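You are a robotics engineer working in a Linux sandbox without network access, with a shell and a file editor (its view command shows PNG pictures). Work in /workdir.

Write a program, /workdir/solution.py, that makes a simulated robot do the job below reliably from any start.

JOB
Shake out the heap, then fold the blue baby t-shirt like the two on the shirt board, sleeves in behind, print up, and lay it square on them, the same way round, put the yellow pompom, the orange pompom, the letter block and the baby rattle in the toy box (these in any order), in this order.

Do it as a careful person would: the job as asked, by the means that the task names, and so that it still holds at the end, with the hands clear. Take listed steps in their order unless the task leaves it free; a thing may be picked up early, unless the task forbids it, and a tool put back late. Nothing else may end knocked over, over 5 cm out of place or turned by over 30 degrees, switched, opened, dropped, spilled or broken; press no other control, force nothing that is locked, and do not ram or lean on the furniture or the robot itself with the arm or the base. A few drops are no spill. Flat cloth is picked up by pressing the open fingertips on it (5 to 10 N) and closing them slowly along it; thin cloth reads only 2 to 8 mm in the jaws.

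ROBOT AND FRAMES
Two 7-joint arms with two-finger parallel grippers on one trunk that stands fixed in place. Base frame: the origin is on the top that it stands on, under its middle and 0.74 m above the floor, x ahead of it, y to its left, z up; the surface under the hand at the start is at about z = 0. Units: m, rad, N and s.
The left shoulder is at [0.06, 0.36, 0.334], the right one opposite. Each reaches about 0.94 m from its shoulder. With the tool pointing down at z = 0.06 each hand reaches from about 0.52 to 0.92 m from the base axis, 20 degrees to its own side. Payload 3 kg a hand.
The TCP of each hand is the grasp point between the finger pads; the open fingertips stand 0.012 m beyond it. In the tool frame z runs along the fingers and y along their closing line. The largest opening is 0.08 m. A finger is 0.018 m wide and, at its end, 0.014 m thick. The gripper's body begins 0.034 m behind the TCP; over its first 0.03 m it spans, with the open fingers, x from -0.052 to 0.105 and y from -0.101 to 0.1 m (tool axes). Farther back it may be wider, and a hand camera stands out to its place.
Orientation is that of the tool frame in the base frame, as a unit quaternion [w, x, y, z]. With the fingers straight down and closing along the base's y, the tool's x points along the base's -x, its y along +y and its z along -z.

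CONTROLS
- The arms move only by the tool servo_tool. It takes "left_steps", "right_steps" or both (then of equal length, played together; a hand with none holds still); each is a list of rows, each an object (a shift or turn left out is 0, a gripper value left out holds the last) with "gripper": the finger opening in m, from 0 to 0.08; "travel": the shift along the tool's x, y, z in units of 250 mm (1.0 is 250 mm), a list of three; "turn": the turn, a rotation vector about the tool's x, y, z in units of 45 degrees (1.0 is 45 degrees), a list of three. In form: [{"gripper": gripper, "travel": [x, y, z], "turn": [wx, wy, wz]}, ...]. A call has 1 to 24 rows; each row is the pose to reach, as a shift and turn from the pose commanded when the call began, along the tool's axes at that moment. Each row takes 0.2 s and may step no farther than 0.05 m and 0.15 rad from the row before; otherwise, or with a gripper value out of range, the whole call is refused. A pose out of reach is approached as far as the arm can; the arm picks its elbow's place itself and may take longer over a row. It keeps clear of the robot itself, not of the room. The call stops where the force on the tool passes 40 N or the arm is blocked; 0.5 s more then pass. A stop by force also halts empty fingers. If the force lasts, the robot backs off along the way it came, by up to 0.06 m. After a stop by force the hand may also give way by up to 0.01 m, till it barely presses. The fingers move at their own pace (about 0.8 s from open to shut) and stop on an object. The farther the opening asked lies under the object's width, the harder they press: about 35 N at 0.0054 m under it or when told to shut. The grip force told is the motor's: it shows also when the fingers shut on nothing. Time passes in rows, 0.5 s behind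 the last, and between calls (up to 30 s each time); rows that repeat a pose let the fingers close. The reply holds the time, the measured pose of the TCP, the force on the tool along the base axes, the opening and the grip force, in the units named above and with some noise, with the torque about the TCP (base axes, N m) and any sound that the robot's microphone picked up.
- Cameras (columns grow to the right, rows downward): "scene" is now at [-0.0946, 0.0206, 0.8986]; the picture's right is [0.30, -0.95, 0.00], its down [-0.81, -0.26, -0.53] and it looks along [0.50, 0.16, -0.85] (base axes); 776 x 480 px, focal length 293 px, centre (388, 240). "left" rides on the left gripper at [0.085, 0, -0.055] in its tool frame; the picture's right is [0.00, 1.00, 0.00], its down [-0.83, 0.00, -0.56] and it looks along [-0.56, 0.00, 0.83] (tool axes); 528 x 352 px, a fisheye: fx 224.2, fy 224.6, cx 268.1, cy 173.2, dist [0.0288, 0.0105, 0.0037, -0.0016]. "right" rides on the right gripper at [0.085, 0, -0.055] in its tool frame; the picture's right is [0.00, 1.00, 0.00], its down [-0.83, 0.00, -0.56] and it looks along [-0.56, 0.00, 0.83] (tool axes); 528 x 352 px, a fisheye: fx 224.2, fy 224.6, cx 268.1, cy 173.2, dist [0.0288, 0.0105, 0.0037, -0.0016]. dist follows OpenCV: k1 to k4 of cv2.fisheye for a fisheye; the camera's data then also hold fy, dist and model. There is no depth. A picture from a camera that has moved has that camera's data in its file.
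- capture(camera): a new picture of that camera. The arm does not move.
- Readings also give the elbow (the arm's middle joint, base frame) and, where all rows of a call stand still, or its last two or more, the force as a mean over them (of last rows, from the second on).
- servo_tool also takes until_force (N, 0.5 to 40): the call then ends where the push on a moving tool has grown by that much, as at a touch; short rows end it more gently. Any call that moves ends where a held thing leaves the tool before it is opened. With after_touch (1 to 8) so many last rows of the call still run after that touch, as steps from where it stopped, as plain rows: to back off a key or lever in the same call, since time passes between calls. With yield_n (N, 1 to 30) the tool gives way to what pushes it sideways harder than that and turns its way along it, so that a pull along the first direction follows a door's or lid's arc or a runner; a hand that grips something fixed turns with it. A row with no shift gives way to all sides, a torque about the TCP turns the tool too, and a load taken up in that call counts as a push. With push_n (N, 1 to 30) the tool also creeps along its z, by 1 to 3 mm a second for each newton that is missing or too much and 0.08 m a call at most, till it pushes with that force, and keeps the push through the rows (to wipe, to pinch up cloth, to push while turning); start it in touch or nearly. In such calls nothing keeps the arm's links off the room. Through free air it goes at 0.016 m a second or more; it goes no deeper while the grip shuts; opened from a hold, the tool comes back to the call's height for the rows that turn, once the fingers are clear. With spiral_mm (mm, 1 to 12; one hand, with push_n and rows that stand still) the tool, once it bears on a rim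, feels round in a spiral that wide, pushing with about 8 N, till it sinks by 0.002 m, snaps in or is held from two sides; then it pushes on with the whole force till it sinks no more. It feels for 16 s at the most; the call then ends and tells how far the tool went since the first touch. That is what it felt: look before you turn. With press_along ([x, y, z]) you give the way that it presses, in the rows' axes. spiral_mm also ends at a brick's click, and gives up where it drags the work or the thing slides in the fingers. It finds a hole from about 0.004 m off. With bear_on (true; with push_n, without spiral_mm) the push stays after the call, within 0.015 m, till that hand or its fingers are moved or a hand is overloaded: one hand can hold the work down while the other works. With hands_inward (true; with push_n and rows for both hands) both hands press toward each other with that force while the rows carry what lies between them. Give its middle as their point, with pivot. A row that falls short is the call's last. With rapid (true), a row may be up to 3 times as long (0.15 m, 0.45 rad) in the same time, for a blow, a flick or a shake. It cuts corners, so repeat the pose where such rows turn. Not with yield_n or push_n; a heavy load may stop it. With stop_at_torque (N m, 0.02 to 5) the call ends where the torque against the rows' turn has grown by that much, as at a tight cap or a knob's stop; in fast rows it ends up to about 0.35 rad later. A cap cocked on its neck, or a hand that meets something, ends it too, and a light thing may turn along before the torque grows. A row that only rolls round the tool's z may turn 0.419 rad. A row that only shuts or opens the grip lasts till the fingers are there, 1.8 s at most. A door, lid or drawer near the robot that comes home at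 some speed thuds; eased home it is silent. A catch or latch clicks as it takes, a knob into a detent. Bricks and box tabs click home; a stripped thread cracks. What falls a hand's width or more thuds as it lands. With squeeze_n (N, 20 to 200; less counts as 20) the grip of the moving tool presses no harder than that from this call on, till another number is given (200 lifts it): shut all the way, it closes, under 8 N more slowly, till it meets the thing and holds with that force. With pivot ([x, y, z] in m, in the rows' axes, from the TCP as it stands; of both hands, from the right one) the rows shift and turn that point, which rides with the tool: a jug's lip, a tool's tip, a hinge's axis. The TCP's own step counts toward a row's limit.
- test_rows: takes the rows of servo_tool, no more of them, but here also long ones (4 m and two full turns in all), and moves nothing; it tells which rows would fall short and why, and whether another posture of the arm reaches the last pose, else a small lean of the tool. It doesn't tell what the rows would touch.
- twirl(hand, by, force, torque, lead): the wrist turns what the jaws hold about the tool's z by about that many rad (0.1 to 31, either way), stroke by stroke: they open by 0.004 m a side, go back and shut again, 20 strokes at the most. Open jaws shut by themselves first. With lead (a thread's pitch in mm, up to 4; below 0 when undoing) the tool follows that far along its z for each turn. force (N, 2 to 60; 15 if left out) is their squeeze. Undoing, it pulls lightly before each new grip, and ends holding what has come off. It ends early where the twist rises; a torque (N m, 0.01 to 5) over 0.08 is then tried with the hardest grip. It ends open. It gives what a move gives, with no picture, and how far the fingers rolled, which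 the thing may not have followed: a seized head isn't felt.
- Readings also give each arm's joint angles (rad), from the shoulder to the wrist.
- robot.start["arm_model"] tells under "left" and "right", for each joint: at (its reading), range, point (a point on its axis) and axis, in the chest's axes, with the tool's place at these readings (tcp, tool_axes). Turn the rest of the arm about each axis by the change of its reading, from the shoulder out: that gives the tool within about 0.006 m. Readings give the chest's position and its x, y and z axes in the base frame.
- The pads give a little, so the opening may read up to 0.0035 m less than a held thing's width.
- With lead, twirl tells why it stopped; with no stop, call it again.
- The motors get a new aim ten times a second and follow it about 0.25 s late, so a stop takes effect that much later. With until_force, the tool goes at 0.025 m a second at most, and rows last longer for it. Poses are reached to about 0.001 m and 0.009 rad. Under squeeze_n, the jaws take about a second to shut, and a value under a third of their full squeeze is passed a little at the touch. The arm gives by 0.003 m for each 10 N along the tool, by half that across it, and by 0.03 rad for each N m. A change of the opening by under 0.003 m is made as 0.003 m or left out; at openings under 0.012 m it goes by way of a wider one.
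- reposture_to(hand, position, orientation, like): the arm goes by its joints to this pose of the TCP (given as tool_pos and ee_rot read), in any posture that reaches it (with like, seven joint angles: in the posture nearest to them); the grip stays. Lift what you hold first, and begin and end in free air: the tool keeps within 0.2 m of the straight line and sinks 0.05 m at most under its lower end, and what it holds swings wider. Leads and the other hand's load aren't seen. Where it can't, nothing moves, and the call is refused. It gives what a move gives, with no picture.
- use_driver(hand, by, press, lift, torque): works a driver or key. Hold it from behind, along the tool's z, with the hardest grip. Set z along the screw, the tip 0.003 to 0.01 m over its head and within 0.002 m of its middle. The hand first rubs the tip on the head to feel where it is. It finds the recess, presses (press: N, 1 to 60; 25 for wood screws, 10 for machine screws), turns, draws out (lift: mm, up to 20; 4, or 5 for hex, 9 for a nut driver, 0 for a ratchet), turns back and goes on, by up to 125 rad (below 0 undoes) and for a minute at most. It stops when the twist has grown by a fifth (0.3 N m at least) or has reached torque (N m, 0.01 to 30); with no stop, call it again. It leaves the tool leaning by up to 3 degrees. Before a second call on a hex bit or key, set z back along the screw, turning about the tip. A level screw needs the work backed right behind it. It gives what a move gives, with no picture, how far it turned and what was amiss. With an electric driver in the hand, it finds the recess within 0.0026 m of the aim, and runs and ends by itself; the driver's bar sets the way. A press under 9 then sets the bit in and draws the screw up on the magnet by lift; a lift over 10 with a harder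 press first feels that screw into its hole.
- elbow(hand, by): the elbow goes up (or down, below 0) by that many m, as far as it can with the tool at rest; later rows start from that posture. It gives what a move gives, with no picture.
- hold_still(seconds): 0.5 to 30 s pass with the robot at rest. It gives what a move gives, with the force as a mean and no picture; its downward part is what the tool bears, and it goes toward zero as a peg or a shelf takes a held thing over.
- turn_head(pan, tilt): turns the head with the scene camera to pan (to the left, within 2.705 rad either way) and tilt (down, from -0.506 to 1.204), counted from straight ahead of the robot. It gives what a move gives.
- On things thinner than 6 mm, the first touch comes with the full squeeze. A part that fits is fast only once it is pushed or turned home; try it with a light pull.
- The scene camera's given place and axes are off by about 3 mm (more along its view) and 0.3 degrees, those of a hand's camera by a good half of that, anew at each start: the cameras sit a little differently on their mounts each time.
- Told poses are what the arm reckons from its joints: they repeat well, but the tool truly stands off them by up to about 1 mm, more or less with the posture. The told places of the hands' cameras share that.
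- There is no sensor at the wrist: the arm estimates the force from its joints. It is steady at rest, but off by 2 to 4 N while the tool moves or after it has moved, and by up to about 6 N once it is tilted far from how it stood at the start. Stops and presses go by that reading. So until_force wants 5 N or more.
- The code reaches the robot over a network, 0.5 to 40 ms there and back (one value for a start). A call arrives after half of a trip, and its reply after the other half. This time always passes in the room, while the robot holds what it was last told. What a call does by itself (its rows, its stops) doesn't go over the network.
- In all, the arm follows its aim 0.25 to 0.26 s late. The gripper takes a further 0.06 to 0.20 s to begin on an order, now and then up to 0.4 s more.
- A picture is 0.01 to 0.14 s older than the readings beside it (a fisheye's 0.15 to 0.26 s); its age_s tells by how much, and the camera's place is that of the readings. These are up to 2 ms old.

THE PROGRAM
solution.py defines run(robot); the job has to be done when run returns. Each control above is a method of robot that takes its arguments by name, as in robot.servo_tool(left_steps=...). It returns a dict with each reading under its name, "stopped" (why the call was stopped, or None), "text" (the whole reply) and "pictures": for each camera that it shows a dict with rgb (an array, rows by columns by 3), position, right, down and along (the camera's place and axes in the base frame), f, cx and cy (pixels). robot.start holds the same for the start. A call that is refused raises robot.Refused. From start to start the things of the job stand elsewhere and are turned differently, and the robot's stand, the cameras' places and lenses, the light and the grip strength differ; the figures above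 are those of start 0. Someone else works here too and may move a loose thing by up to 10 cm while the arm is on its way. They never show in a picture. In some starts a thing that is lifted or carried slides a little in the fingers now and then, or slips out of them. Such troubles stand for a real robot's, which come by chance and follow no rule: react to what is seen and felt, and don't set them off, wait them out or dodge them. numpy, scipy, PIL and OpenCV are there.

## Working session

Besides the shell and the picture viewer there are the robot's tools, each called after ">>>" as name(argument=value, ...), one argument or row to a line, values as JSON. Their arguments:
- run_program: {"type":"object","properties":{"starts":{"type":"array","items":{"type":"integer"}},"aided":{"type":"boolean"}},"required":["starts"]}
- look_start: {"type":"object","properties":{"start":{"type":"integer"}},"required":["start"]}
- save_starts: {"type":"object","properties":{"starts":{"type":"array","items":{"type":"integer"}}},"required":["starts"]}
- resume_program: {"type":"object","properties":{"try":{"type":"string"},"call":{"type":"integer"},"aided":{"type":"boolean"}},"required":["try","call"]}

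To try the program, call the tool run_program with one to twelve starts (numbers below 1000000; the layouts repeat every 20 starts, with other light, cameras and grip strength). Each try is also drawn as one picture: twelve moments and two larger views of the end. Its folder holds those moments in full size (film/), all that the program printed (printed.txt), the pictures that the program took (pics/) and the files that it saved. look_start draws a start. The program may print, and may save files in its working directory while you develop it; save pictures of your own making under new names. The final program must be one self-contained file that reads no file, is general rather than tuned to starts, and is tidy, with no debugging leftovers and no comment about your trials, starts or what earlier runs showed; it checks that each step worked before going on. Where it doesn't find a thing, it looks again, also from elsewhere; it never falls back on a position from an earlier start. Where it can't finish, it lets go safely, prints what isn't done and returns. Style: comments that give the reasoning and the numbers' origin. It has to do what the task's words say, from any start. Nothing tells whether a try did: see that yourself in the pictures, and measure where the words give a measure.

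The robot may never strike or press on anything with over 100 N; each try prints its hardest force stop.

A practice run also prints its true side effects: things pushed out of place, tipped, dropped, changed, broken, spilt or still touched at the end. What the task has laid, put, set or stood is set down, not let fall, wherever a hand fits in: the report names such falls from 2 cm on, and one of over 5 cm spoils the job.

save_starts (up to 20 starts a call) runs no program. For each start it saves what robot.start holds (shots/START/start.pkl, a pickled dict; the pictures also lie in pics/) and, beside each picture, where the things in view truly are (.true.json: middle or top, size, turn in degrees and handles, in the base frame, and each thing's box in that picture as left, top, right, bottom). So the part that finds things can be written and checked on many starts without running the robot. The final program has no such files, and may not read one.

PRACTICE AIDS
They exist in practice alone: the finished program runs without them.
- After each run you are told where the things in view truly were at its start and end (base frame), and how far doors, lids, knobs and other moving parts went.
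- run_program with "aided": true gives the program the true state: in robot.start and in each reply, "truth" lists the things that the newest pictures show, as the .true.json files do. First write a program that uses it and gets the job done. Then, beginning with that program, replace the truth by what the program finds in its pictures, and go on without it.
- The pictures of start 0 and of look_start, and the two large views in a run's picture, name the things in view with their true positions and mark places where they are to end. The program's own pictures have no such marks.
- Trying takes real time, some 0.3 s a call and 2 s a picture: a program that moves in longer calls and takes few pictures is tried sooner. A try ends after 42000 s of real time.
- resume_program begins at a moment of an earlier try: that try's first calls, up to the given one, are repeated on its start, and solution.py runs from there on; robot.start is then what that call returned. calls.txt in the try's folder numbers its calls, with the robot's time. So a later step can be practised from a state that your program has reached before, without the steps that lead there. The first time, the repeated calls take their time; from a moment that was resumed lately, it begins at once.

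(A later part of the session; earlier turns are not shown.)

```bash
cd /workdir; cat src/40_rig.py src/50_desk.py
```

```text
# ---------------------------------------------------------------- moving

STRAIGHT_DOWN = np.diag([-1.0, 1.0, -1.0])
FINGERTIP = 0.012       # the fingertips stand this far beyond the TCP
WRIST = 0.22            # and the wrist this far behind it
WRIST_RANGE = 2.3       # the last joint turns 2.9 either way, but near its ends the elbow swings out


class Pose:
    """A hand pointing down: TCP, the bearing toward which its camera looks, and the lean of its top.

    The jaws close across that bearing. `grip` None keeps the opening.
    """

    def __init__(self, at, z, facing, grip=None, lean=(0, 0)):
        self.at, self.z, self.facing = np.array(at, float), float(z), float(facing)
        self.grip, self.lean = grip, np.array(lean, float)

    def but(self, **changes):
        return Pose(**{**vars(self), **changes})

    def raised(self, z):
        """The pose backed off along the fingers to height z."""
        return self.but(at=self.at + self.lean * (z - self.z), z=z)

    def axes(self):
        tip = Rotation.from_rotvec([-self.lean[1], self.lean[0], 0]) * Rotation.from_rotvec([0, 0, self.facing])
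        return tip.as_matrix() @ STRAIGHT_DOWN


# At rest the hands are out of the scene camera's view of the middle of the desk, with the elbows up.
PARKED = {'left': Pose((0.38, 0.36), 0.3, -0.8, 0.04), 'right': Pose((0.42, -0.52), 0.3, 0.4, 0.04)}
RESTING = {'left': [0, -0.7, 0, 2.8, 0, 1.0, -0.8], 'right': [-0.4, -0.45, 0, 2.6, 0, 1.0, -0.8]}
RESTING_ELBOW = {'left': np.array([-0.08, 0.36, 0.63]), 'right': np.array([0, -0.335, 0.655])}


def wrist_middle(hand, at):
    """The facing at which the last joint stands in the middle of its useful range."""
    return bearing(at - SHOULDER[hand]) + (-0.4 if hand == 'left' else 0.4)


def wrist_turn(hand, pose):
    return wrap(pose.facing - wrist_middle(hand, pose.at))


def facing_for(hand, at, closing, like=None):
    """Of the two facings that close the jaws along a bearing, the one nearer to `like` or to mid-range."""
    middle = wrist_middle(hand, at)
    like = middle if like is None else like
    options = [f for f in (closing - np.pi / 2, closing + np.pi / 2) if abs(wrap(f - middle)) < WRIST_RANGE]
    return min(options, key=lambda f: abs(wrap(f - like)))


def lack(gap, wanted):
    """The cost of a gap that is too small; costs are squared lengths."""
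    return np.maximum(wanted - gap, 0) ** 2


def strain(hand, wrist, z):
    """The cost of having a wrist over a point and its TCP at height z.

    Upper arm and forearm span 0.69, the wrist stands 0.1 beyond them, and at z = 0.127 it is level with
    the shoulder. The gaps that it wants from both shoulders and the trunk, and their weights, are fitted
    to test_rows: at a cost of 0.03 ** 2 half of all poses fail.
    """
    reach, farthest = length(wrist - SHOULDER[hand]), 0.1 + np.sqrt(0.69 ** 2 - (z - 0.127) ** 2)
    return (6 * lack(farthest, reach) + 0.17 * lack(reach, 0.31) + 3 * lack(reach, 0.27)
            + 0.17 * lack(length(wrist + SHOULDER[hand] * (-1, 1)), 0.26) + 0.08 * lack(length(wrist), 0.23))


def jostling(left, right):
    """The cost, fitted likewise, of each wrist's nearness to the other wrist and to the other arm."""
    cost = 0.05 * lack(length(left - right), 0.26)
    for shoulder, wrist, other in ((SHOULDER['left'], left, right), (SHOULDER['right'], right, left)):
        arm, other = wrist - shoulder, other - shoulder
        nearest = arm * np.clip((arm * other).sum(-1) / length(arm) ** 2, 0, 1)[..., None]
        cost = cost + 0.03 * lack(length(other - nearest), 0.16)
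    return cost


def between(hand, a, b, t):
    """A point on the way from a to b; it goes round the hand's shoulder instead of passing close to it."""
    a, b = a - SHOULDER[hand], b - SHOULDER[hand]
    point = a + t * (b - a)
    return SHOULDER[hand] + point * max(1, min(length(a), length(b), 0.36) / length(point))


def overhead(hand, at, z):
    """The pose in which a hand's camera looks nearly straight down on a point, from 0.08 over z."""
    out = unit(bearing(at - SHOULDER[hand]))
    return Pose(at + 0.05 * out, z, bearing(out), 0.04, 0.35 * out)


def each(poses, change):
    return {hand: change(pose) for hand, pose in poses.items()}


def thinned(poses, count):
    """At most so many of the poses, evenly picked and with the last one."""
    return [poses[round(k)] for k in np.linspace(len(poses) - 1, 0, min(count, len(poses)))[::-1]]


class Rig:
    """The robot, commanded by lists of poses for one hand or both."""

    def __init__(self, robot):
        self.robot, self.state = robot, robot.start

    def call(self, tool, **arguments):
        try:
            reply = getattr(self.robot, tool)(**arguments)
        except self.robot.Refused as refusal:
            raise Setback(f'{tool} was refused: {refusal}') from refusal
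        if 'left_tool_pos' in reply:
            self.state = reply
        return reply

    def picture(self, camera):
        return self.call('capture', camera=camera)['pictures'][camera]

    def opening(self, hand):
        return self.state[hand + '_gripper_width']

    def measured(self, hand):
        w, x, y, z = self.state[hand + '_ee_rot']
        return np.array(self.state[hand + '_tool_pos'], float), Rotation.from_quat([x, y, z, w]).as_matrix()

    def pose(self, hand):
        tcp, axes = self.measured(hand)
        top = -axes[:2, 2]
        lean = top * np.arcsin(min(length(top), 1)) / max(length(top), 1e-9)
        level = Rotation.from_rotvec([lean[1], -lean[0], 0]).as_matrix() @ axes
        return Pose(tcp[:2], tcp[2], bearing(-level[:2, 0]), lean=lean)

    def miss(self, hand, pose):
        """How far a hand is from a pose; a turn counts by how far it moves the ends of the gripper's body."""
        tcp, axes = self.measured(hand)
        return max(length(tcp - np.r_[pose.at, pose.z]), 0.1 * Rotation.from_matrix(axes.T @ pose.axes()).magnitude())

    def paths(self, goals, step, turn):
        """Poses from where the hands are through their goals, in step with each other.

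        A wrist turns through the middle of its range, never across the gap between its ends.
        """
        goals = {hand: [poses] if isinstance(poses, Pose) else poses for hand, poses in goals.items()}
        last, paths = {hand: self.pose(hand) for hand in goals}, {hand: [] for hand in goals}
        for stage in zip(*goals.values()):
            legs, count = [], 1
            for hand, b in zip(goals, stage):
                a = last[hand]
                swing = wrap(wrist_middle(hand, b.at) - wrist_middle(hand, a.at)) + wrist_turn(hand, b) - wrist_turn(hand, a)
                pace = 8 * length(np.diff([between(hand, a.at, b.at, t / 8) for t in range(9)], axis=0)).max()
                count = max(count, np.hypot(pace, b.z - a.z) / step,
                            np.hypot(swing, length(b.lean - a.lean)) / turn)
                legs.append((hand, a, b, swing))
                last[hand] = b
            for hand, a, b, swing in legs:
                paths[hand] += [Pose(between(hand, a.at, b.at, t), a.z + t * (b.z - a.z), a.facing + t * swing, b.grip,
                                     a.lean + t * (b.lean - a.lean))
                                for t in np.linspace(0, 1, int(np.ceil(count)) + 1)[1:]]
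        return paths

    def rows(self, hand, poses):
        """Poses as the servo's rows: along the tool's axes, in units of 0.25 m and 45 degrees."""
        tcp, axes = self.measured(hand)
        return [{'travel': (axes.T @ (np.r_[pose.at, pose.z] - tcp) / 0.25).tolist(),
                 'turn': (Rotation.from_matrix(axes.T @ pose.axes()).as_rotvec() / (np.pi / 4)).tolist(),
                 **({} if pose.grip is None else {'gripper': float(pose.grip)})} for pose in poses]

    def reaches(self, goals):
        """Whether the arms can come to rest in these poses, one after the other.

        Near each other they need more than one row to make way, so each pose is asked twice and the second
        answer counts. Four rows lead up to the first pose, so that the wrists turn the right way round.
        """
        lead, rows = self.paths(each(goals, lambda poses: poses[0]), step=0.05, turn=0.2), {}
        for hand, poses in goals.items():
            poses = poses[:2] + thinned(poses[2:], 8)
            rows[hand + '_steps'] = self.rows(hand, thinned(lead[hand], 4) + [pose for pose in poses for _ in range(2)])
        last = len(rows[hand + '_steps'])
        short = ','.join(re.findall(r'fall short: row ([\d, ]+)', self.call('test_rows', **rows)['text']))
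        return not set(map(int, re.findall(r'\d+', short))) & set(range(last, last - 2 * len(poses), -2))

    def play(self, paths, **options):
        """Send rows, 24 to a call; gives the reason if the robot stopped."""
        for first in range(0, len(next(iter(paths.values()))), 24):
            rows = {hand + '_steps': self.rows(hand, path[first:first + 24]) for hand, path in paths.items()}
            stopped = self.call('servo_tool', **rows, **options)['stopped']
            if stopped:
                return stopped
        return None

    def move(self, goals, step=0.04, rest=0):
        """Go through the goals. The steps stay a little under the servo's limits of 0.05 m and 0.15 rad.

        An arm that has to make way for the other falls behind and ends the call; the rest then goes slower.
        """
        paths, delays = self.paths(goals, step, 0.125), 0
        while count := len(next(iter(paths.values()))):
            part = each(paths, lambda path: (path + path[-1:] * rest)[:24])
            stopped = self.play(part)
            misses = np.max([[self.miss(hand, pose) for pose in path] for hand, path in part.items()], 0)
            if not stopped and misses[-1] < (0.006 if delays < 2 else 0.02):
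                paths = each(paths, lambda path: path[24:])
            elif delays == 4 or 'force' in (stopped or ''):
                raise Setback(f'the hands did not get where they were sent: {stopped}')
            else:
                delays += 1
                paths = self.paths(each(paths, lambda path: path[min(misses.argmin() + 1, count - 1):]), 0.018, 0.07)

    def aim_for(self, goals, **options):
        """Go as far toward the goals as the arms can, where it doesn't matter exactly how far that is."""
        with contextlib.suppress(Setback):
            self.move(goals, **options)

    def park(self, hands=HANDS):
        """Bring empty hands to their rest, by the joints where an arm has wound itself up."""
        goals = {hand: [self.pose(hand).raised(max(self.pose(hand).z, 0.12)), PARKED[hand]] for hand in hands}
        if self.reaches(goals):
            self.play(self.paths(goals, 0.04, 0.14))
        for hand in [*hands, *hands]:
            rest = PARKED[hand]
            if length(self.pose(hand).at - rest.at) > 0.02 or length(self.state[hand + '_elbow'] - RESTING_ELBOW[hand]) > 0.13:
                x, y, z, w = Rotation.from_matrix(rest.axes()).as_quat()
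                if self.pose(hand).z < 0.2:
                    self.aim_for({hand: self.pose(hand).raised(0.2).but(grip=rest.grip)})
                with contextlib.suppress(Setback):
                    self.call('reposture_to', hand=hand, position=[*rest.at, rest.z], orientation=[w, x, y, z], like=RESTING[hand])

    def feel_down(self, goals):
        """Lower the hands to their goals or to the first touch; 6 N is just over the reading's error."""
        return bool(self.play(self.paths(goals, 0.01, 0.1), until_force=6))

    def grip(self, openings, **options):
        self.call('servo_tool', **{hand + '_steps': [{'gripper': float(v)}] for hand, v in openings.items()}, **options)


# ---------------------------------------------------------------- the room to work in

# The outposts of a hand in tool axes: the undersides of the gripper's body, of its camera and of the
# block on its other side, and the wrist.
OUTPOSTS = np.array([(x, y, -0.034) for x in (-0.022, 0.022) for y in np.linspace(-0.1, 0.1, 7)]
                    + [(x, y, -0.040) for x in (0.07, 0.105) for y in (-0.03, 0.03)] + [(-0.052, 0, -0.044)]
                    + [(*(0.07 * unit(k * np.pi / 3)), -0.28) for k in range(6)])


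def gap_to(place, sides, points):
    """How far points lie outside a rectangle (below 0: inside)."""
    over = np.abs(place.own(points)) - np.asarray(sides) / 2
    return length(np.maximum(over, 0)) + np.minimum(over.max(-1), 0)


def room_among(blocks, points, z):
    """The gap from points at height z to the nearest block, given as place, sides and top.

    Heights are known better than places, so a gap over a block counts threefold.
    """
    return functools.reduce(np.minimum, (np.maximum(gap_to(place, sides, points), 3 * (z - top)) for place, sides, top in blocks))


def room_table(blocks):
    """room_among as a function that looks its answers up, since planning asks at millions of points."""
    table = room_among(blocks, GRID[::2, ::2], np.arange(0, 0.09, CELL)[:, None, None])

    def room(points, z):
        cells = np.broadcast_arrays(np.divide(z, CELL), *np.moveaxis((CORNER - points) / (2 * CELL), -1, 0))
        return table[tuple(np.clip(np.round(c).astype(int), 0, n - 1) for c, n in zip(cells, table.shape))]
    return room


def hand_room(room, pose, shifts=np.zeros(2)):
    """The least gap round a hand, or one such gap for each of many shifts of its pose."""
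    points = np.r_[pose.at, pose.z] + OUTPOSTS @ pose.axes().T
    return room(points[:, :2] + shifts[..., None, :], points[:, 2]).min(-1)


class Desk:
    """What stands round the free middle of the desk, as blocks with a height."""

    def __init__(self, box, pile, tub_side):
        self.box = box
        # The box stands at the far end of the toy board, and the tub, 0.2 deep, between it and the wall.
        self.toy_board = Place(box.world((-0.09, 0)), box.heading)
        self.wall, self.right_end = box.at[0] + 0.305, box.at[1] - 0.89
        self.fixed = [(Place((self.wall - 0.105, tub_side + 0.135), 0), (0.21, 0.27), TUB_RIM),
                      (Place((self.wall + 0.5, 0), 0), (1, 3), 2),
                      (Place((0, 0), 0), (0.18, 0.2), 2)]
        feet = [(Place(foot, 0), (0.16, 0.18), 0.3) for foot in SHOULDER.values()]
        # The toys lie well inside their board's edge; the pompoms, at its near end, stand higher than the block.
        toys = [(self.toy_board, (0.35, 0.18), TOY_BOARD_TOP + 2 * BLOCK.half_height),
                (Place(box.world((-0.225, 0)), box.heading), (0.08, 0.18), TOY_BOARD_TOP + 2 * YELLOW.half_height)]
        self.blocks = [*self.fixed, *feet, *toys, (box, BOX_SIZE, BOX_RIM), (self.toy_board, (0.35, 0.2), TOY_BOARD_TOP)]
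        # The lane is a strip along x for laying the bunched shirt, which is up to 0.3 wide, beside the toys.
        self.lane = box.at[1] - 0.28
        self.place_pile(pile)

    def place_pile(self, pile):
        self.pile = pile
        self.room = room_table([*self.blocks, (pile, BOARD_SIZE, BOARD_TOP), (pile, PILE_SIZE, PILE_TOP)])

    def ground(self, point):
        """The height of what bears the shirt at a point."""
        return PILE_TOP if gap_to(self.pile, PILE_SIZE, point) < 0 else 0.0


def survey(rig):
    """Park the arms and find the box and the pile, from the head first and then from the hands."""
    rig.call('turn_head', pan=-0.15, tilt=1.05)
    rig.park()
    scene = rig.picture('scene')
    box, pile = find_box([scene]), find_pile([scene])
    for x in (0.42, 0.34, 0.5):
        if box is None:
            rig.move({'left': Pose((x, 0.32), 0.38, -np.pi / 2)}, rest=1)
            box = find_box([rig.picture('left')])
        if pile is None:
            rig.move({'right': overhead('right', np.array([x, -0.48]), 0.45)}, rest=1)
            pile = find_pile([rig.picture('right')])
    if box is None or pile is None:
        raise GiveUp('the toy box was not found' if box is None else 'the pile of folded shirts was not found')
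    # The head's places are up to 0.015 off; a hand's camera, which looks straight down, does better.
    rig.aim_for({'left': Pose(box.at + (0.03, -0.1), 0.36, -np.pi / 2, lean=(0, -0.2))}, rest=1)
    close = rig.picture('left')
    box = find_box([close]) or box
    rig.park(['left'])
    return Desk(box, pile, find_tub_side([close], box))
```

```bash
cd /workdir; cat src/52_board.py src/55_model.py
```

```text
# ---------------------------------------------------------------- sliding the shirt board

# A push is given by the edge that is pushed (its bearing in the board's axes), the bend of the board's way in rad/m
# and its length. It goes square to that edge, so the fingertips need no friction.
PUSHES = np.array([(edge, bend, run) for edge in np.arange(4) * np.pi / 2 for bend in np.arange(-5.5, 5.6, 0.5)
                   for run in np.arange(0.015, 0.31, 0.007)])
# The hand leans away so that its camera clears the pile, also with the blue shirt on it. At this height the
# fingertips then pass 0.001 over the desk, and they meet the board when the TCP is 0.009 from its edge.
PUSH_LEAN, PUSH_HEIGHT, PUSH_GAP = 0.4, 0.0155, 0.009
PUSH_COST = 0.01 ** 2   # one more push is worth it to end 0.007 nearer to the goal


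def pushed(place, pushes, part):
    """The board's place after a part of each push; at -1, the place from which the push leads to `place`."""
    edge, bend, run = pushes.T
    turn = part * run * bend
    chord = part * run * np.sinc(turn / (2 * np.pi))
    return Place(place.at - chord[..., None] * unit(place.heading + edge + turn / 2), place.heading + turn)


def pushing_point(place, pushes, gap=PUSH_GAP):
    """The TCP's point at the board's edge, heading outward.

    The board's friction acts at its corners, so a line of force about 0.125 ** 2 * bend beside the middle gives
    that bend. The board stays flush with both fingertips while that line passes between them.
    """
    edge, bend, _ = pushes.T
    depth, width = (np.abs(unit(edge + turn)) @ BOARD_SIZE / 2 for turn in (0, np.pi / 2))
    aside = np.clip(0.125 ** 2 * bend, 0.052 - width, width - 0.052)
    return Place(Place(place.at, place.heading + edge).world(np.stack([depth + gap, aside], -1)), place.heading + edge)


def coordinates(place):
    """Places as points in which a turn counts by how far it moves the board's sides."""
    return np.concatenate([place.at, 0.1 * unit(place.heading)], -1)


class Board:
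    """The shirt board is slid aside to make room for the flat shirt, fetched for the left hand, and put back.

    The right hand pushes it by an edge with both fingertips, so that the pile isn't touched.
    """

    def __init__(self, rig, desk):
        self.rig, self.desk, self.home = rig, desk, None

    def find(self):
        for shift in (0, 0.08, -0.06):
            known = self.desk.pile
            self.rig.aim_for({'right': overhead('right', known.at + (shift, 0), 0.3 + abs(shift))}, rest=1)
            pile = find_pile([self.rig.picture('right')])
            if pile:
                # A print that lies astray on the board may suggest the wrong end for the collars.
                self.desk.place_pile(Place(pile.at, known.heading + wrap(pile.heading - known.heading, np.pi)))
                note('board', pile.at, np.degrees(self.desk.pile.heading).round(1))
                return self.desk.pile
        raise Setback('the pile of folded shirts was not found')

    def effort(self, room, start, pushes, part):
        """The cost of pushes: a little for each, and the gaps that the board, the fingers and the arm lack on the way."""
        worst = 0
        for done in np.linspace(0, part, 4):
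            place = pushed(start, pushes, done)
            hand = pushing_point(place, pushes, 0.025)
            wrist = hand.world((WRIST * PUSH_LEAN, 0))
            corners = np.array([place.world(corner) for corner in rectangle(*BOARD_SIZE)])
            fingers = np.array([hand.world((0.01, side)) for side in (-0.055, 0.055)])
            worst = np.maximum(worst, 4 * lack(room(np.vstack([corners, fingers]), 0).min(0), 0.02)
                               + lack(corners[..., 1].min(0), self.desk.right_end - 0.01) + lack(place.at[..., 0], 0.33)
                               + 4 * lack(self.desk.wall - wrist[..., 0], 0.11)
                               + 2 * lack(length(wrist - SHOULDER['right']), 0.32)
                               + 0.1 * lack(-abs(wrap(hand.heading - wrist_middle('right', hand.at))), 0.1 - WRIST_RANGE))
        return worst + PUSH_COST + 0.0002 * pushes[:, 2]

    def origins(self, room, ends, pushes, most):
        """From where the pushes lead to the ends, cheapest first; both are rows of x, y, heading and cost."""
        found = []
        for part in np.array_split(ends, 1 + len(ends) // 300):
            end = Place(part[:, None, :2], part[:, None, 2])
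            start, cost = pushed(end, pushes, -1), part[:, None, 3] + self.effort(room, end, pushes, -1)
            found.append(np.dstack([start.at, start.heading % (2 * np.pi), cost])[cost < most])
        found = np.vstack(found)
        return found[found[:, 3].argsort()]

    def pushes_toward(self, room, goal):
        """The first pushes of the best plans, best first.

        The places that lead to the goal are searched backward, push by push, with one place to a cell of 0.025.
        A first push counts as leading to such a place at the cost of the miss.
        """
        after = np.column_stack([coordinates(pushed(self.desk.pile, PUSHES, 1)), np.zeros(len(PUSHES))])
        first, rest = self.effort(room, self.desk.pile, PUSHES, 1), np.inf
        found = fresh = np.array([(*goal.at, goal.heading, 0)])
        visited = np.zeros(0)
        for pushes in [PUSHES] + 5 * [PUSHES[::13]]:
            # The cost enters the neighbour search as one more coordinate.
            nodes = np.column_stack([coordinates(Place(found[:, :2], found[:, 2])), np.sqrt(found[:, 3] / 2)])
            rest = np.minimum(rest, 2 * cKDTree(nodes).query(after)[0] ** 2)
            found = self.origins(room, fresh, pushes, min((first + rest).min() - PUSH_COST, 0.04 ** 2))
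            cells, firsts = np.unique(np.round(found[:, :3] / (0.025, 0.025, 0.25)) @ (1, 100, 10000), return_index=True)
            fresh, visited = found[firsts[~np.isin(cells, visited)]], np.union1d(visited, cells)
            if not len(found):
                break
        return PUSHES[np.argsort(first + rest)]

    def pusher(self, push, part, gap=PUSH_GAP):
        hand = pushing_point(pushed(self.desk.pile, push, part), push, gap)
        return Pose(hand.at, PUSH_HEIGHT, hand.heading, 0.08, PUSH_LEAN * unit(hand.heading))

    def push(self, choices):
        for push in choices[:300:12]:
            first, last = self.pusher(push, 0, gap=0.025), self.pusher(push, 1, gap=0.02)
            way = [self.pusher(push, part) for part in np.linspace(0, 1, 2 + int(push[2] * max(50, 9 * abs(push[1]))))]
            if self.rig.reaches({'right': [first.raised(0.15), first, *way]}):
                break
        else:
            raise Setback('the shirt board is out of reach')
        note('push', push, 'to', pushed(self.desk.pile, push, 1).at, np.degrees(pushed(self.desk.pile, push, 1).heading).round(1))
        self.rig.move({'right': [first.raised(0.15), first.raised(0.035)]})
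        self.rig.feel_down({'right': first})
        if self.rig.pose('right').z > first.z + 0.003:
            raise Setback('the fingers did not get down beside the shirt board')
        self.home = self.home or self.desk.pile
        self.desk.place_pile(pushed(self.desk.pile, push, 1))
        self.rig.move({'right': [*way, last, last.raised(0.15)]})

    def slide(self, goal, slack, *cloth):
        """Bring the board to a place, keeping clear of the block of any cloth on the desk."""
        note('slide to', goal.at, np.degrees(goal.heading).round())
        room = room_table([*self.desk.blocks, *cloth])
        for pushes in range(12):
            # The longer it takes, the sooner it is good enough.
            if length(coordinates(self.find()) - coordinates(goal)) < slack * max(1, pushes / 6):
                return
            try:
                self.push(self.pushes_toward(room, goal))
            except Setback as setback:
                report(setback)
                self.rig.park(['right'])
        raise Setback('the shirt board does not go where it is pushed')

    def aside(self):
        """Its place near the desk's end, square to it."""
        return Place((np.clip(self.desk.pile.at[0], 0.4, 0.46), self.desk.right_end + 0.115), np.pi * np.round(self.desk.pile.heading / np.pi))


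# ---------------------------------------------------------------- the shirt's shape

# The shirt's own axes: the first runs from the hem to the collar, the second across. The outline
# was measured on the shirt lying flat: hem, side, armpit, sleeve, shoulder, neck.
HALF_SHIRT = np.array([(0, 0), (0, 0.128), (0.192, 0.130), (0.181, 0.180), (0.249, 0.215), (0.304, 0.117),
                       (0.341, 0.048), (0.331, 0.028), (0.328, 0)])
SHIRT = Outline(np.vstack([HALF_SHIRT, HALF_SHIRT[-2:0:-1] * (1, -1)]))
SHIRT_LENGTH, PRINT_AT = 0.341, np.array([0.22, 0])
KEEL = np.array([(0, 0), (0.341, 0.045), (0.341, -0.045)])     # points of the edge that no side fold moves
# Folded, it has the fold at one end and the collar at the other.
BUNDLE = Outline([(-0.089, -0.078), (0.073, -0.085), (0.089, -0.048), (0.078, 0), (0.089, 0.048), (0.073, 0.085), (-0.089, 0.078)])

BITE = 0.022            # a pinch takes in this much cloth from the edge

# A side is turned in so that its edge lies here, since the strip widens by 0.015 in the cross fold and the hop.
# The bend takes up cloth, most under the sleeve, so the crease that the hand goes over lies farther out there.
SIDE_EDGE, SIDE_CREASE = 0.074, np.array([(0, 0.069), (0.32, 0.086)])
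SWAY = 0.022            # a sleeve swings this far toward the hem, or the taut side seam would drag the hem along
SIDE_GRIPS = np.array([(0.232, 0.206 - BITE), (0.022, 0.128 - BITE)])     # the sleeve and the hem's corner
CROSS_GRIPS = np.array([(0.295, 0.066), (0.295, -0.066)])
# Counted from the strip's middle: the cross fold that leaves the upper half as long as the pile, and where
# the middle of the bundle then lies, after its bend has taken up some 0.03.
CROSS_CREASE, BUNDLE_AT = np.array([(-0.02, 0), (-0.02, 1)]), np.array([-0.124, 0])
# The bundle's fold stands up in the jaws, so it comes to lie this much farther from the hands than it was at the pinch.
OVERSHOOT = 0.009


class Hold:
    """Two points by which the shirt hangs open, because it lies to one side of their line."""

    def __init__(self, *grips):
        self.grips = np.array(grips)
        line = Place(self.grips.mean(0), bearing(self.grips[1] - self.grips[0]) + np.pi / 2)
        if line.own((SHIRT_LENGTH / 2, 0))[0] > 0:
            line.heading += np.pi
        ahead, aside = line.own(SHIRT.points).T
        self.out, self.drop = line.heading, -ahead.min()
        near = (ahead > -0.06) & (np.abs(aside) < length(self.grips[1] - self.grips[0]) / 2 + 0.035)
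        self.edge, self.half = Outline(SHIRT.polygon, near), aside[near] > 0

    def find(self, places, blob):
        """A place of the shirt at which its own edge shows round both points, or None."""
        # Pleats may have drawn this edge a few cm toward the rest of the shirt. With three quarters
        # of the shirt open, an edge that is off the outline is only wavy.
        for place in places + [self.edge.settle(place, blob, within=0.04) for place in places[:1]]:
            shown = self.edge.shown(place, blob)
            least = 0 if blob.area > 0.075 and place is places[0] else 0.5 if self is HEM else 0.4
            if (min(shown[self.half].mean(), shown[~self.half].mean()) >= least
                    and beyond(blob.polygon, place.world(self.grips)).max() < 0.012):
                return place
        return None


# Hung from the shoulders, the shirt lands with open sleeves; hung from the hem, with a smooth body. The holds
# by a side serve to bring those two free.
HEM, SHOULDERS = Hold((BITE, 0.112), (BITE, -0.112)), Hold((0.288, 0.105), (0.288, -0.105))
HOLDS = [HEM, SHOULDERS, Hold(*SIDE_GRIPS), Hold(*SIDE_GRIPS * (1, -1))]
# The two corners that lie farthest apart; the half with the shoulders hangs lower.
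DIAGONAL = Hold((0.02, -0.11), (0.235, 0.19))


def print_is_up(place, blob):
    # A flap may cover most of the duck; its head alone is some 80 cells.
    return (length(place.own(GRID[blob.view.duck() & blob.hull().mask]) - PRINT_AT) < 0.045).sum() > 25


def lies_flat(place, blob):
    """Nothing sticks out and the body lies open.

    The sleeves go inside, so they may be curled, as long as one that is tucked under stays outside the crease.
    """
    missing, rim = beyond(blob.polygon, place.world(SHIRT.points)), place.own(blob.rim)
    along, across = np.abs(SHIRT.points).T
    body, collar, sleeves = (along < 0.16) | (across < 0.11), along > 0.31, rim[rim[:, 0] > 0.16, 1]
    return (SHIRT.shown(place, blob)[body].mean() > 0.7 and beyond(SHIRT.polygon, rim).max() < 0.025
            and missing[body].max() < 0.024 and missing[collar].max() < 0.02 and min(sleeves.max(), -sleeves.min()) > 0.148)


def span(place, blob, first=-1.0, last=1.0):
    """The least and greatest own coordinates of a blob, within a stretch along its first axis."""
    own = place.own(blob.points)
    own = own[(own[:, 0] > first) & (own[:, 0] < last)]
    if not len(own):
        raise Setback('the shirt is not where it was left')
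    return np.percentile(own, [0.3, 99.7], axis=0)


def side_folds(place):
    """The grips and creases for turning in the sides of a shirt that lies flat at a place."""
    return [(place.world([grip * (1, side)]), place.world(SIDE_CREASE * (1, side))) for side in (1, -1) for grip in SIDE_GRIPS]


def mirrored(points, crease):
    line = Place(crease[0], bearing(crease[1] - crease[0]))
    return line.world(line.own(points) * (1, -1))


# ---------------------------------------------------------------- planning for two hands

PINCH_OPENING = 0.04    # so the outer finger lands beside the cloth and sweeps the edge up
PINCH_HEIGHT = FINGERTIP + 0.003
LAY_HEIGHT = FINGERTIP + 0.008      # laid cloth is let go just over its two layers
DRAG = 0.025            # laid cloth is drawn on by this much, which pulls it straight
WIPE = 0.03             # the opened jaws go on by this much, which lays the held edge down
# Leaning the hands makes room between the arms. In a pinch both fingertips have to stay level.
PINCH_LEANS = np.array([0, 0.12, -0.12, 0.24, -0.24, 0.32, -0.32])
FREE_LEANS = np.vstack([(0, 0), *(lean * unit(np.arange(8) * np.pi / 4) for lean in (0.2, 0.4))])
MOST_CROSSING = 1.8     # beyond this the arms would have to cross
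ROUND_COST = 0.05 ** 2  # what it is worth to be spared taking the shirt up once more
SLIDE_COST = 0.025 ** 2     # or sliding it


def crossing(points):
    """How far the line from the right hand to the left is turned from that of the shoulders."""
    return wrap(bearing(points[0] - points[1]) - np.pi / 2)


def left_first(points):
    return points if points[0, 1] > points[1, 1] else points[::-1]


def points_of(poses):
    return np.array([poses[hand].at for hand in HANDS])


def astride(pose, out, opening=PINCH_OPENING):
    """The open hand's pose for a pinch: its inner finger stands where the shut jaws will."""
    return pose.but(at=pose.at + unit(out) * opening / 2, grip=opening)


class Planner:
    """Chooses poses and places by their cost: 0 with room to spare, else the squares of the lacking gaps.

    Pairs of points list the left hand's first. With `shifts`, a cost is given for each shift of the whole.
    """

    def __init__(self, desk):
        self.desk = desk

    def crowding(self, hand, pose, shifts):
        """The cost of one pose. The limits of the arms are set on the safe side, those of the room are not."""
        at = pose.at + shifts
        gap = np.minimum(hand_room(self.desk.room, pose, shifts), self.desk.room(at, pose.z - FINGERTIP) - 0.01)
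        return (9 * lack(gap, 0.014) + strain(hand, at + WRIST * pose.lean, pose.z) + 0.0005 * pose.lean @ pose.lean
                + 0.01 * lack(WRIST_RANGE - 0.1, np.abs(wrap(pose.facing - wrist_middle(hand, at)))))

    def leaning(self, stages, leans, shifts):
        """The cost of both hands' poses in some stages, at their best leans, and the best few pairs of leans."""
        cost = 0
        for poses in stages:
            own = [np.stack([self.crowding(hand, poses[hand].but(lean=lean), shifts) for lean in leans], -1) for hand in HANDS]
            left, right = (poses[hand].at + shifts[..., None, :] + WRIST * leans for hand in HANDS)
            cost = (cost + own[0][..., :, None] + own[1][..., None, :] + jostling(left[..., :, None, :], right[..., None, :, :])
                    + 0.002 * lack(0.6, abs(crossing(points_of(poses)))))
        ranks = cost.reshape(-1, len(leans) ** 2).min(0).argsort()[:8]
        return cost.min((-1, -2)), [dict(zip(HANDS, leans[list(divmod(rank, len(leans)))])) for rank in ranks]

    def pinch(self, points, out, shifts=np.zeros(2), ground=0.0, then=()):
        """The cost of a pinch at an edge that faces `out`, and its best few pairs of poses.

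        The cameras are turned outward. `then` lists the points and heights to which the hands go on.
        """
        facing = out + np.pi / 2 * np.sign(wrap(bearing(points[0] - points[1]) - out))
        poses = {hand: Pose(at, ground + PINCH_HEIGHT, facing + turn) for hand, at, turn in zip(HANDS, points, (np.pi, 0))}
        stages = [each(poses, lambda pose: astride(pose, out))]
        stages += [{hand: poses[hand].but(at=at, z=z) for hand, at in zip(HANDS, later)} for later, z in then]
        cost, ranks = self.leaning(stages, np.outer(PINCH_LEANS, unit(facing)), shifts)
        return cost, [{hand: poses[hand].but(lean=leans[hand]) for hand in HANDS} for leans in ranks]

    def carried(self, poses, points, z, shifts=np.zeros(2)):
        """The cost and the poses of two hands that have gone to other points, turning with their line."""
        turn = crossing(points) - crossing(points_of(poses))
        poses = {hand: Pose(at, z, poses[hand].facing + turn) for hand, at in zip(HANDS, points)}
        cost, ranks = self.leaning([poses], FREE_LEANS, shifts)
        return cost, {hand: poses[hand].but(lean=ranks[0][hand]) for hand in HANDS}

    def takings(self, place, hold, shifts=np.zeros(2)):
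        """The ways to take a hold, as cost, pairs of poses and which hand has which point of the shirt."""
        return [(*self.pinch(place.world(grips), place.heading + hold.out, shifts), grips)
                for grips in (hold.grips, hold.grips[::-1]) if abs(crossing(place.world(grips))) < MOST_CROSSING]

    def taking(self, place, hold, shifts):
        return np.min([taking[0] for taking in self.takings(place, hold, shifts)], 0)

    def fold(self, grips, crease, shifts=np.zeros(2)):
        """The cost, the best few poses and the outward bearing for carrying points over a crease.

        One point is taken by the right hand, which reaches both sides of the shirt.
        """
        out = bearing(grips[0] - mirrored(grips[0], crease))
        if len(grips) == 1:
            poses = [Pose(grips[0], PINCH_HEIGHT, facing, lean=lean * unit(facing))
                     for facing in (out - np.pi / 2, out + np.pi / 2) for lean in PINCH_LEANS]
            costs = np.array([self.crowding('right', astride(pose, out), shifts) for pose in poses])
            return costs.min(0), [{'right': poses[k]} for k in costs.reshape(len(poses), -1).min(1).argsort()[:8]], out
        ways = [self.pinch(points, out, shifts, then=[(mirrored(points, crease), 2 * PINCH_HEIGHT)])
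                for points in (grips, grips[::-1]) if abs(crossing(points)) < MOST_CROSSING]
        return np.min([way[0] for way in ways], 0), min(ways, key=lambda way: way[0].min())[1], out

    def hanging_up(self, place, grips, ground=0.0, shifts=np.zeros(2)):
        """The cost and the best few pairs of poses for hanging the bundle up by its fold."""
        if abs(crossing(place.world(grips))) > MOST_CROSSING:
            return np.ones(shifts.shape[:-1]), []
        return self.pinch(place.world(grips), place.heading + np.pi, shifts, ground, then=[(place.world(grips + (0.13, 0)), ground + 0.2)])

    def stacking(self, place, grips, shifts=np.zeros(2)):
        """The same for laying it on the pile; the fingertips stop 0.012 higher, over its four layers."""
        return self.hanging_up(place, grips + (OVERSHOOT, 0), PILE_TOP + 0.012, shifts)

    def overlap(self, points, shifts, wanted):
        return lack(self.desk.room(points + shifts[..., None, :], 0.002).min(-1), wanted)

    def landings(self, hold, grips, poses, up=None):
        """Where to lay a held shirt, best first, as cost, place, the hands' last points and their way.

        If it will lie print down, which `up` (how it lay) tells, it has to be easy to fold there; else to take again.
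        """
        middles, found = lattice(np.arange(0.34, 0.56, 0.02), self.desk.lane + np.arange(-0.18, 0.05, 0.01)), []
        following = HEM if hold is SHOULDERS else SHOULDERS
        for flip, heading in itertools.product((False, True), np.radians(np.arange(0, 360, 10))):
            place, face = Place(-SHIRT_LENGTH / 2 * unit(heading), heading), -1 if flip else 1
            ends, way = place.world(grips * (1, face)), unit(heading + face * hold.out)
            if abs(crossing(ends)) > MOST_CROSSING:
                continue
            lies = [place]
            if hold is DIAGONAL:
                # It isn't known which hand has the sleeve, so the mirror image is as likely.
                lies.append(Place(mirrored(place.at, ends.mean(0) + np.outer((0, 1), way)), 2 * bearing(way) - heading))
            cost = 0
            for lie in lies:
                cloth = lie.world(SHIRT.points[::3])
                cloth = cloth[(cloth - ends[0]) @ way < 0.03]
                cost += (self.overlap(cloth, middles, 0.015) + self.overlap(cloth, middles - DRAG * way, 0.005)
                         + 0.001 * self.overlap(cloth, middles, 0.1)) / len(lies)
                if flip == up:
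                    across = self.fold(lie.world(CROSS_GRIPS), lie.world(CROSS_CREASE + (SHIRT_LENGTH / 2, 0)), middles)[0]
                    cost += (sum(self.fold(*fold, middles)[0] for fold in side_folds(lie)) + np.minimum(across, SLIDE_COST)
                             + 0.2 * self.taking(lie, following, middles))
                else:
                    cost += (ROUND_COST + self.taking(lie, following, middles)) / len(lies)
            cost += self.carried(poses, ends - (hold.drop + 2 * DRAG) * way, hold.drop + 0.1, middles)[0]
            cost += self.carried(poses, ends, LAY_HEIGHT, middles)[0]
            best = middles[cost.argmin()]
            found.append((cost.min(), Place(place.at + best, heading), ends + best, way))
        return sorted(found, key=lambda landing: landing[0])

    def spread(self, poses, middle, line, apart, z):
        return self.carried(poses, middle + np.outer((0.5, -0.5), apart * unit(line + np.pi / 2)), z)[1]

    def laying(self, poses, ends, way, drop):
        """The hands' paths from a hold to hanging behind the landing, and from there down onto it."""
        start, height = points_of(poses), drop + 0.11
        first, last, apart = crossing(start), crossing(ends), length(start[0] - start[1])
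        # The edge that stands in the jaws comes to lie 0.012 farther on than they are.
        here, there = start.mean(0), ends.mean(0) - 0.012 * way
        behind = there - (drop + 2 * DRAG) * way
        # The hands keep their distance while their line turns, so the cloth stays spread.
        lifting = [(here + t * (behind - here), first + t * (last - first), height)
                   for t in np.linspace(0, 1, 2 + int(abs(last - first) / 0.4))]
        # Going down as fast as ahead lays the cloth without drawing it; the last stretch draws it straight.
        laying = [(behind, last, drop + 0.035), (there - DRAG * way, last, LAY_HEIGHT + 0.02), (there, last, LAY_HEIGHT)]
        stages = [each(poses, lambda pose: pose.but(z=max(pose.z, 0.08)))]
        stages += [self.spread(poses, middle, line, apart, z) for middle, line, z in lifting + laying]
        return [{hand: [stage[hand] for stage in part] for hand in HANDS} for part in (stages[:-3], stages[-3:])]
```

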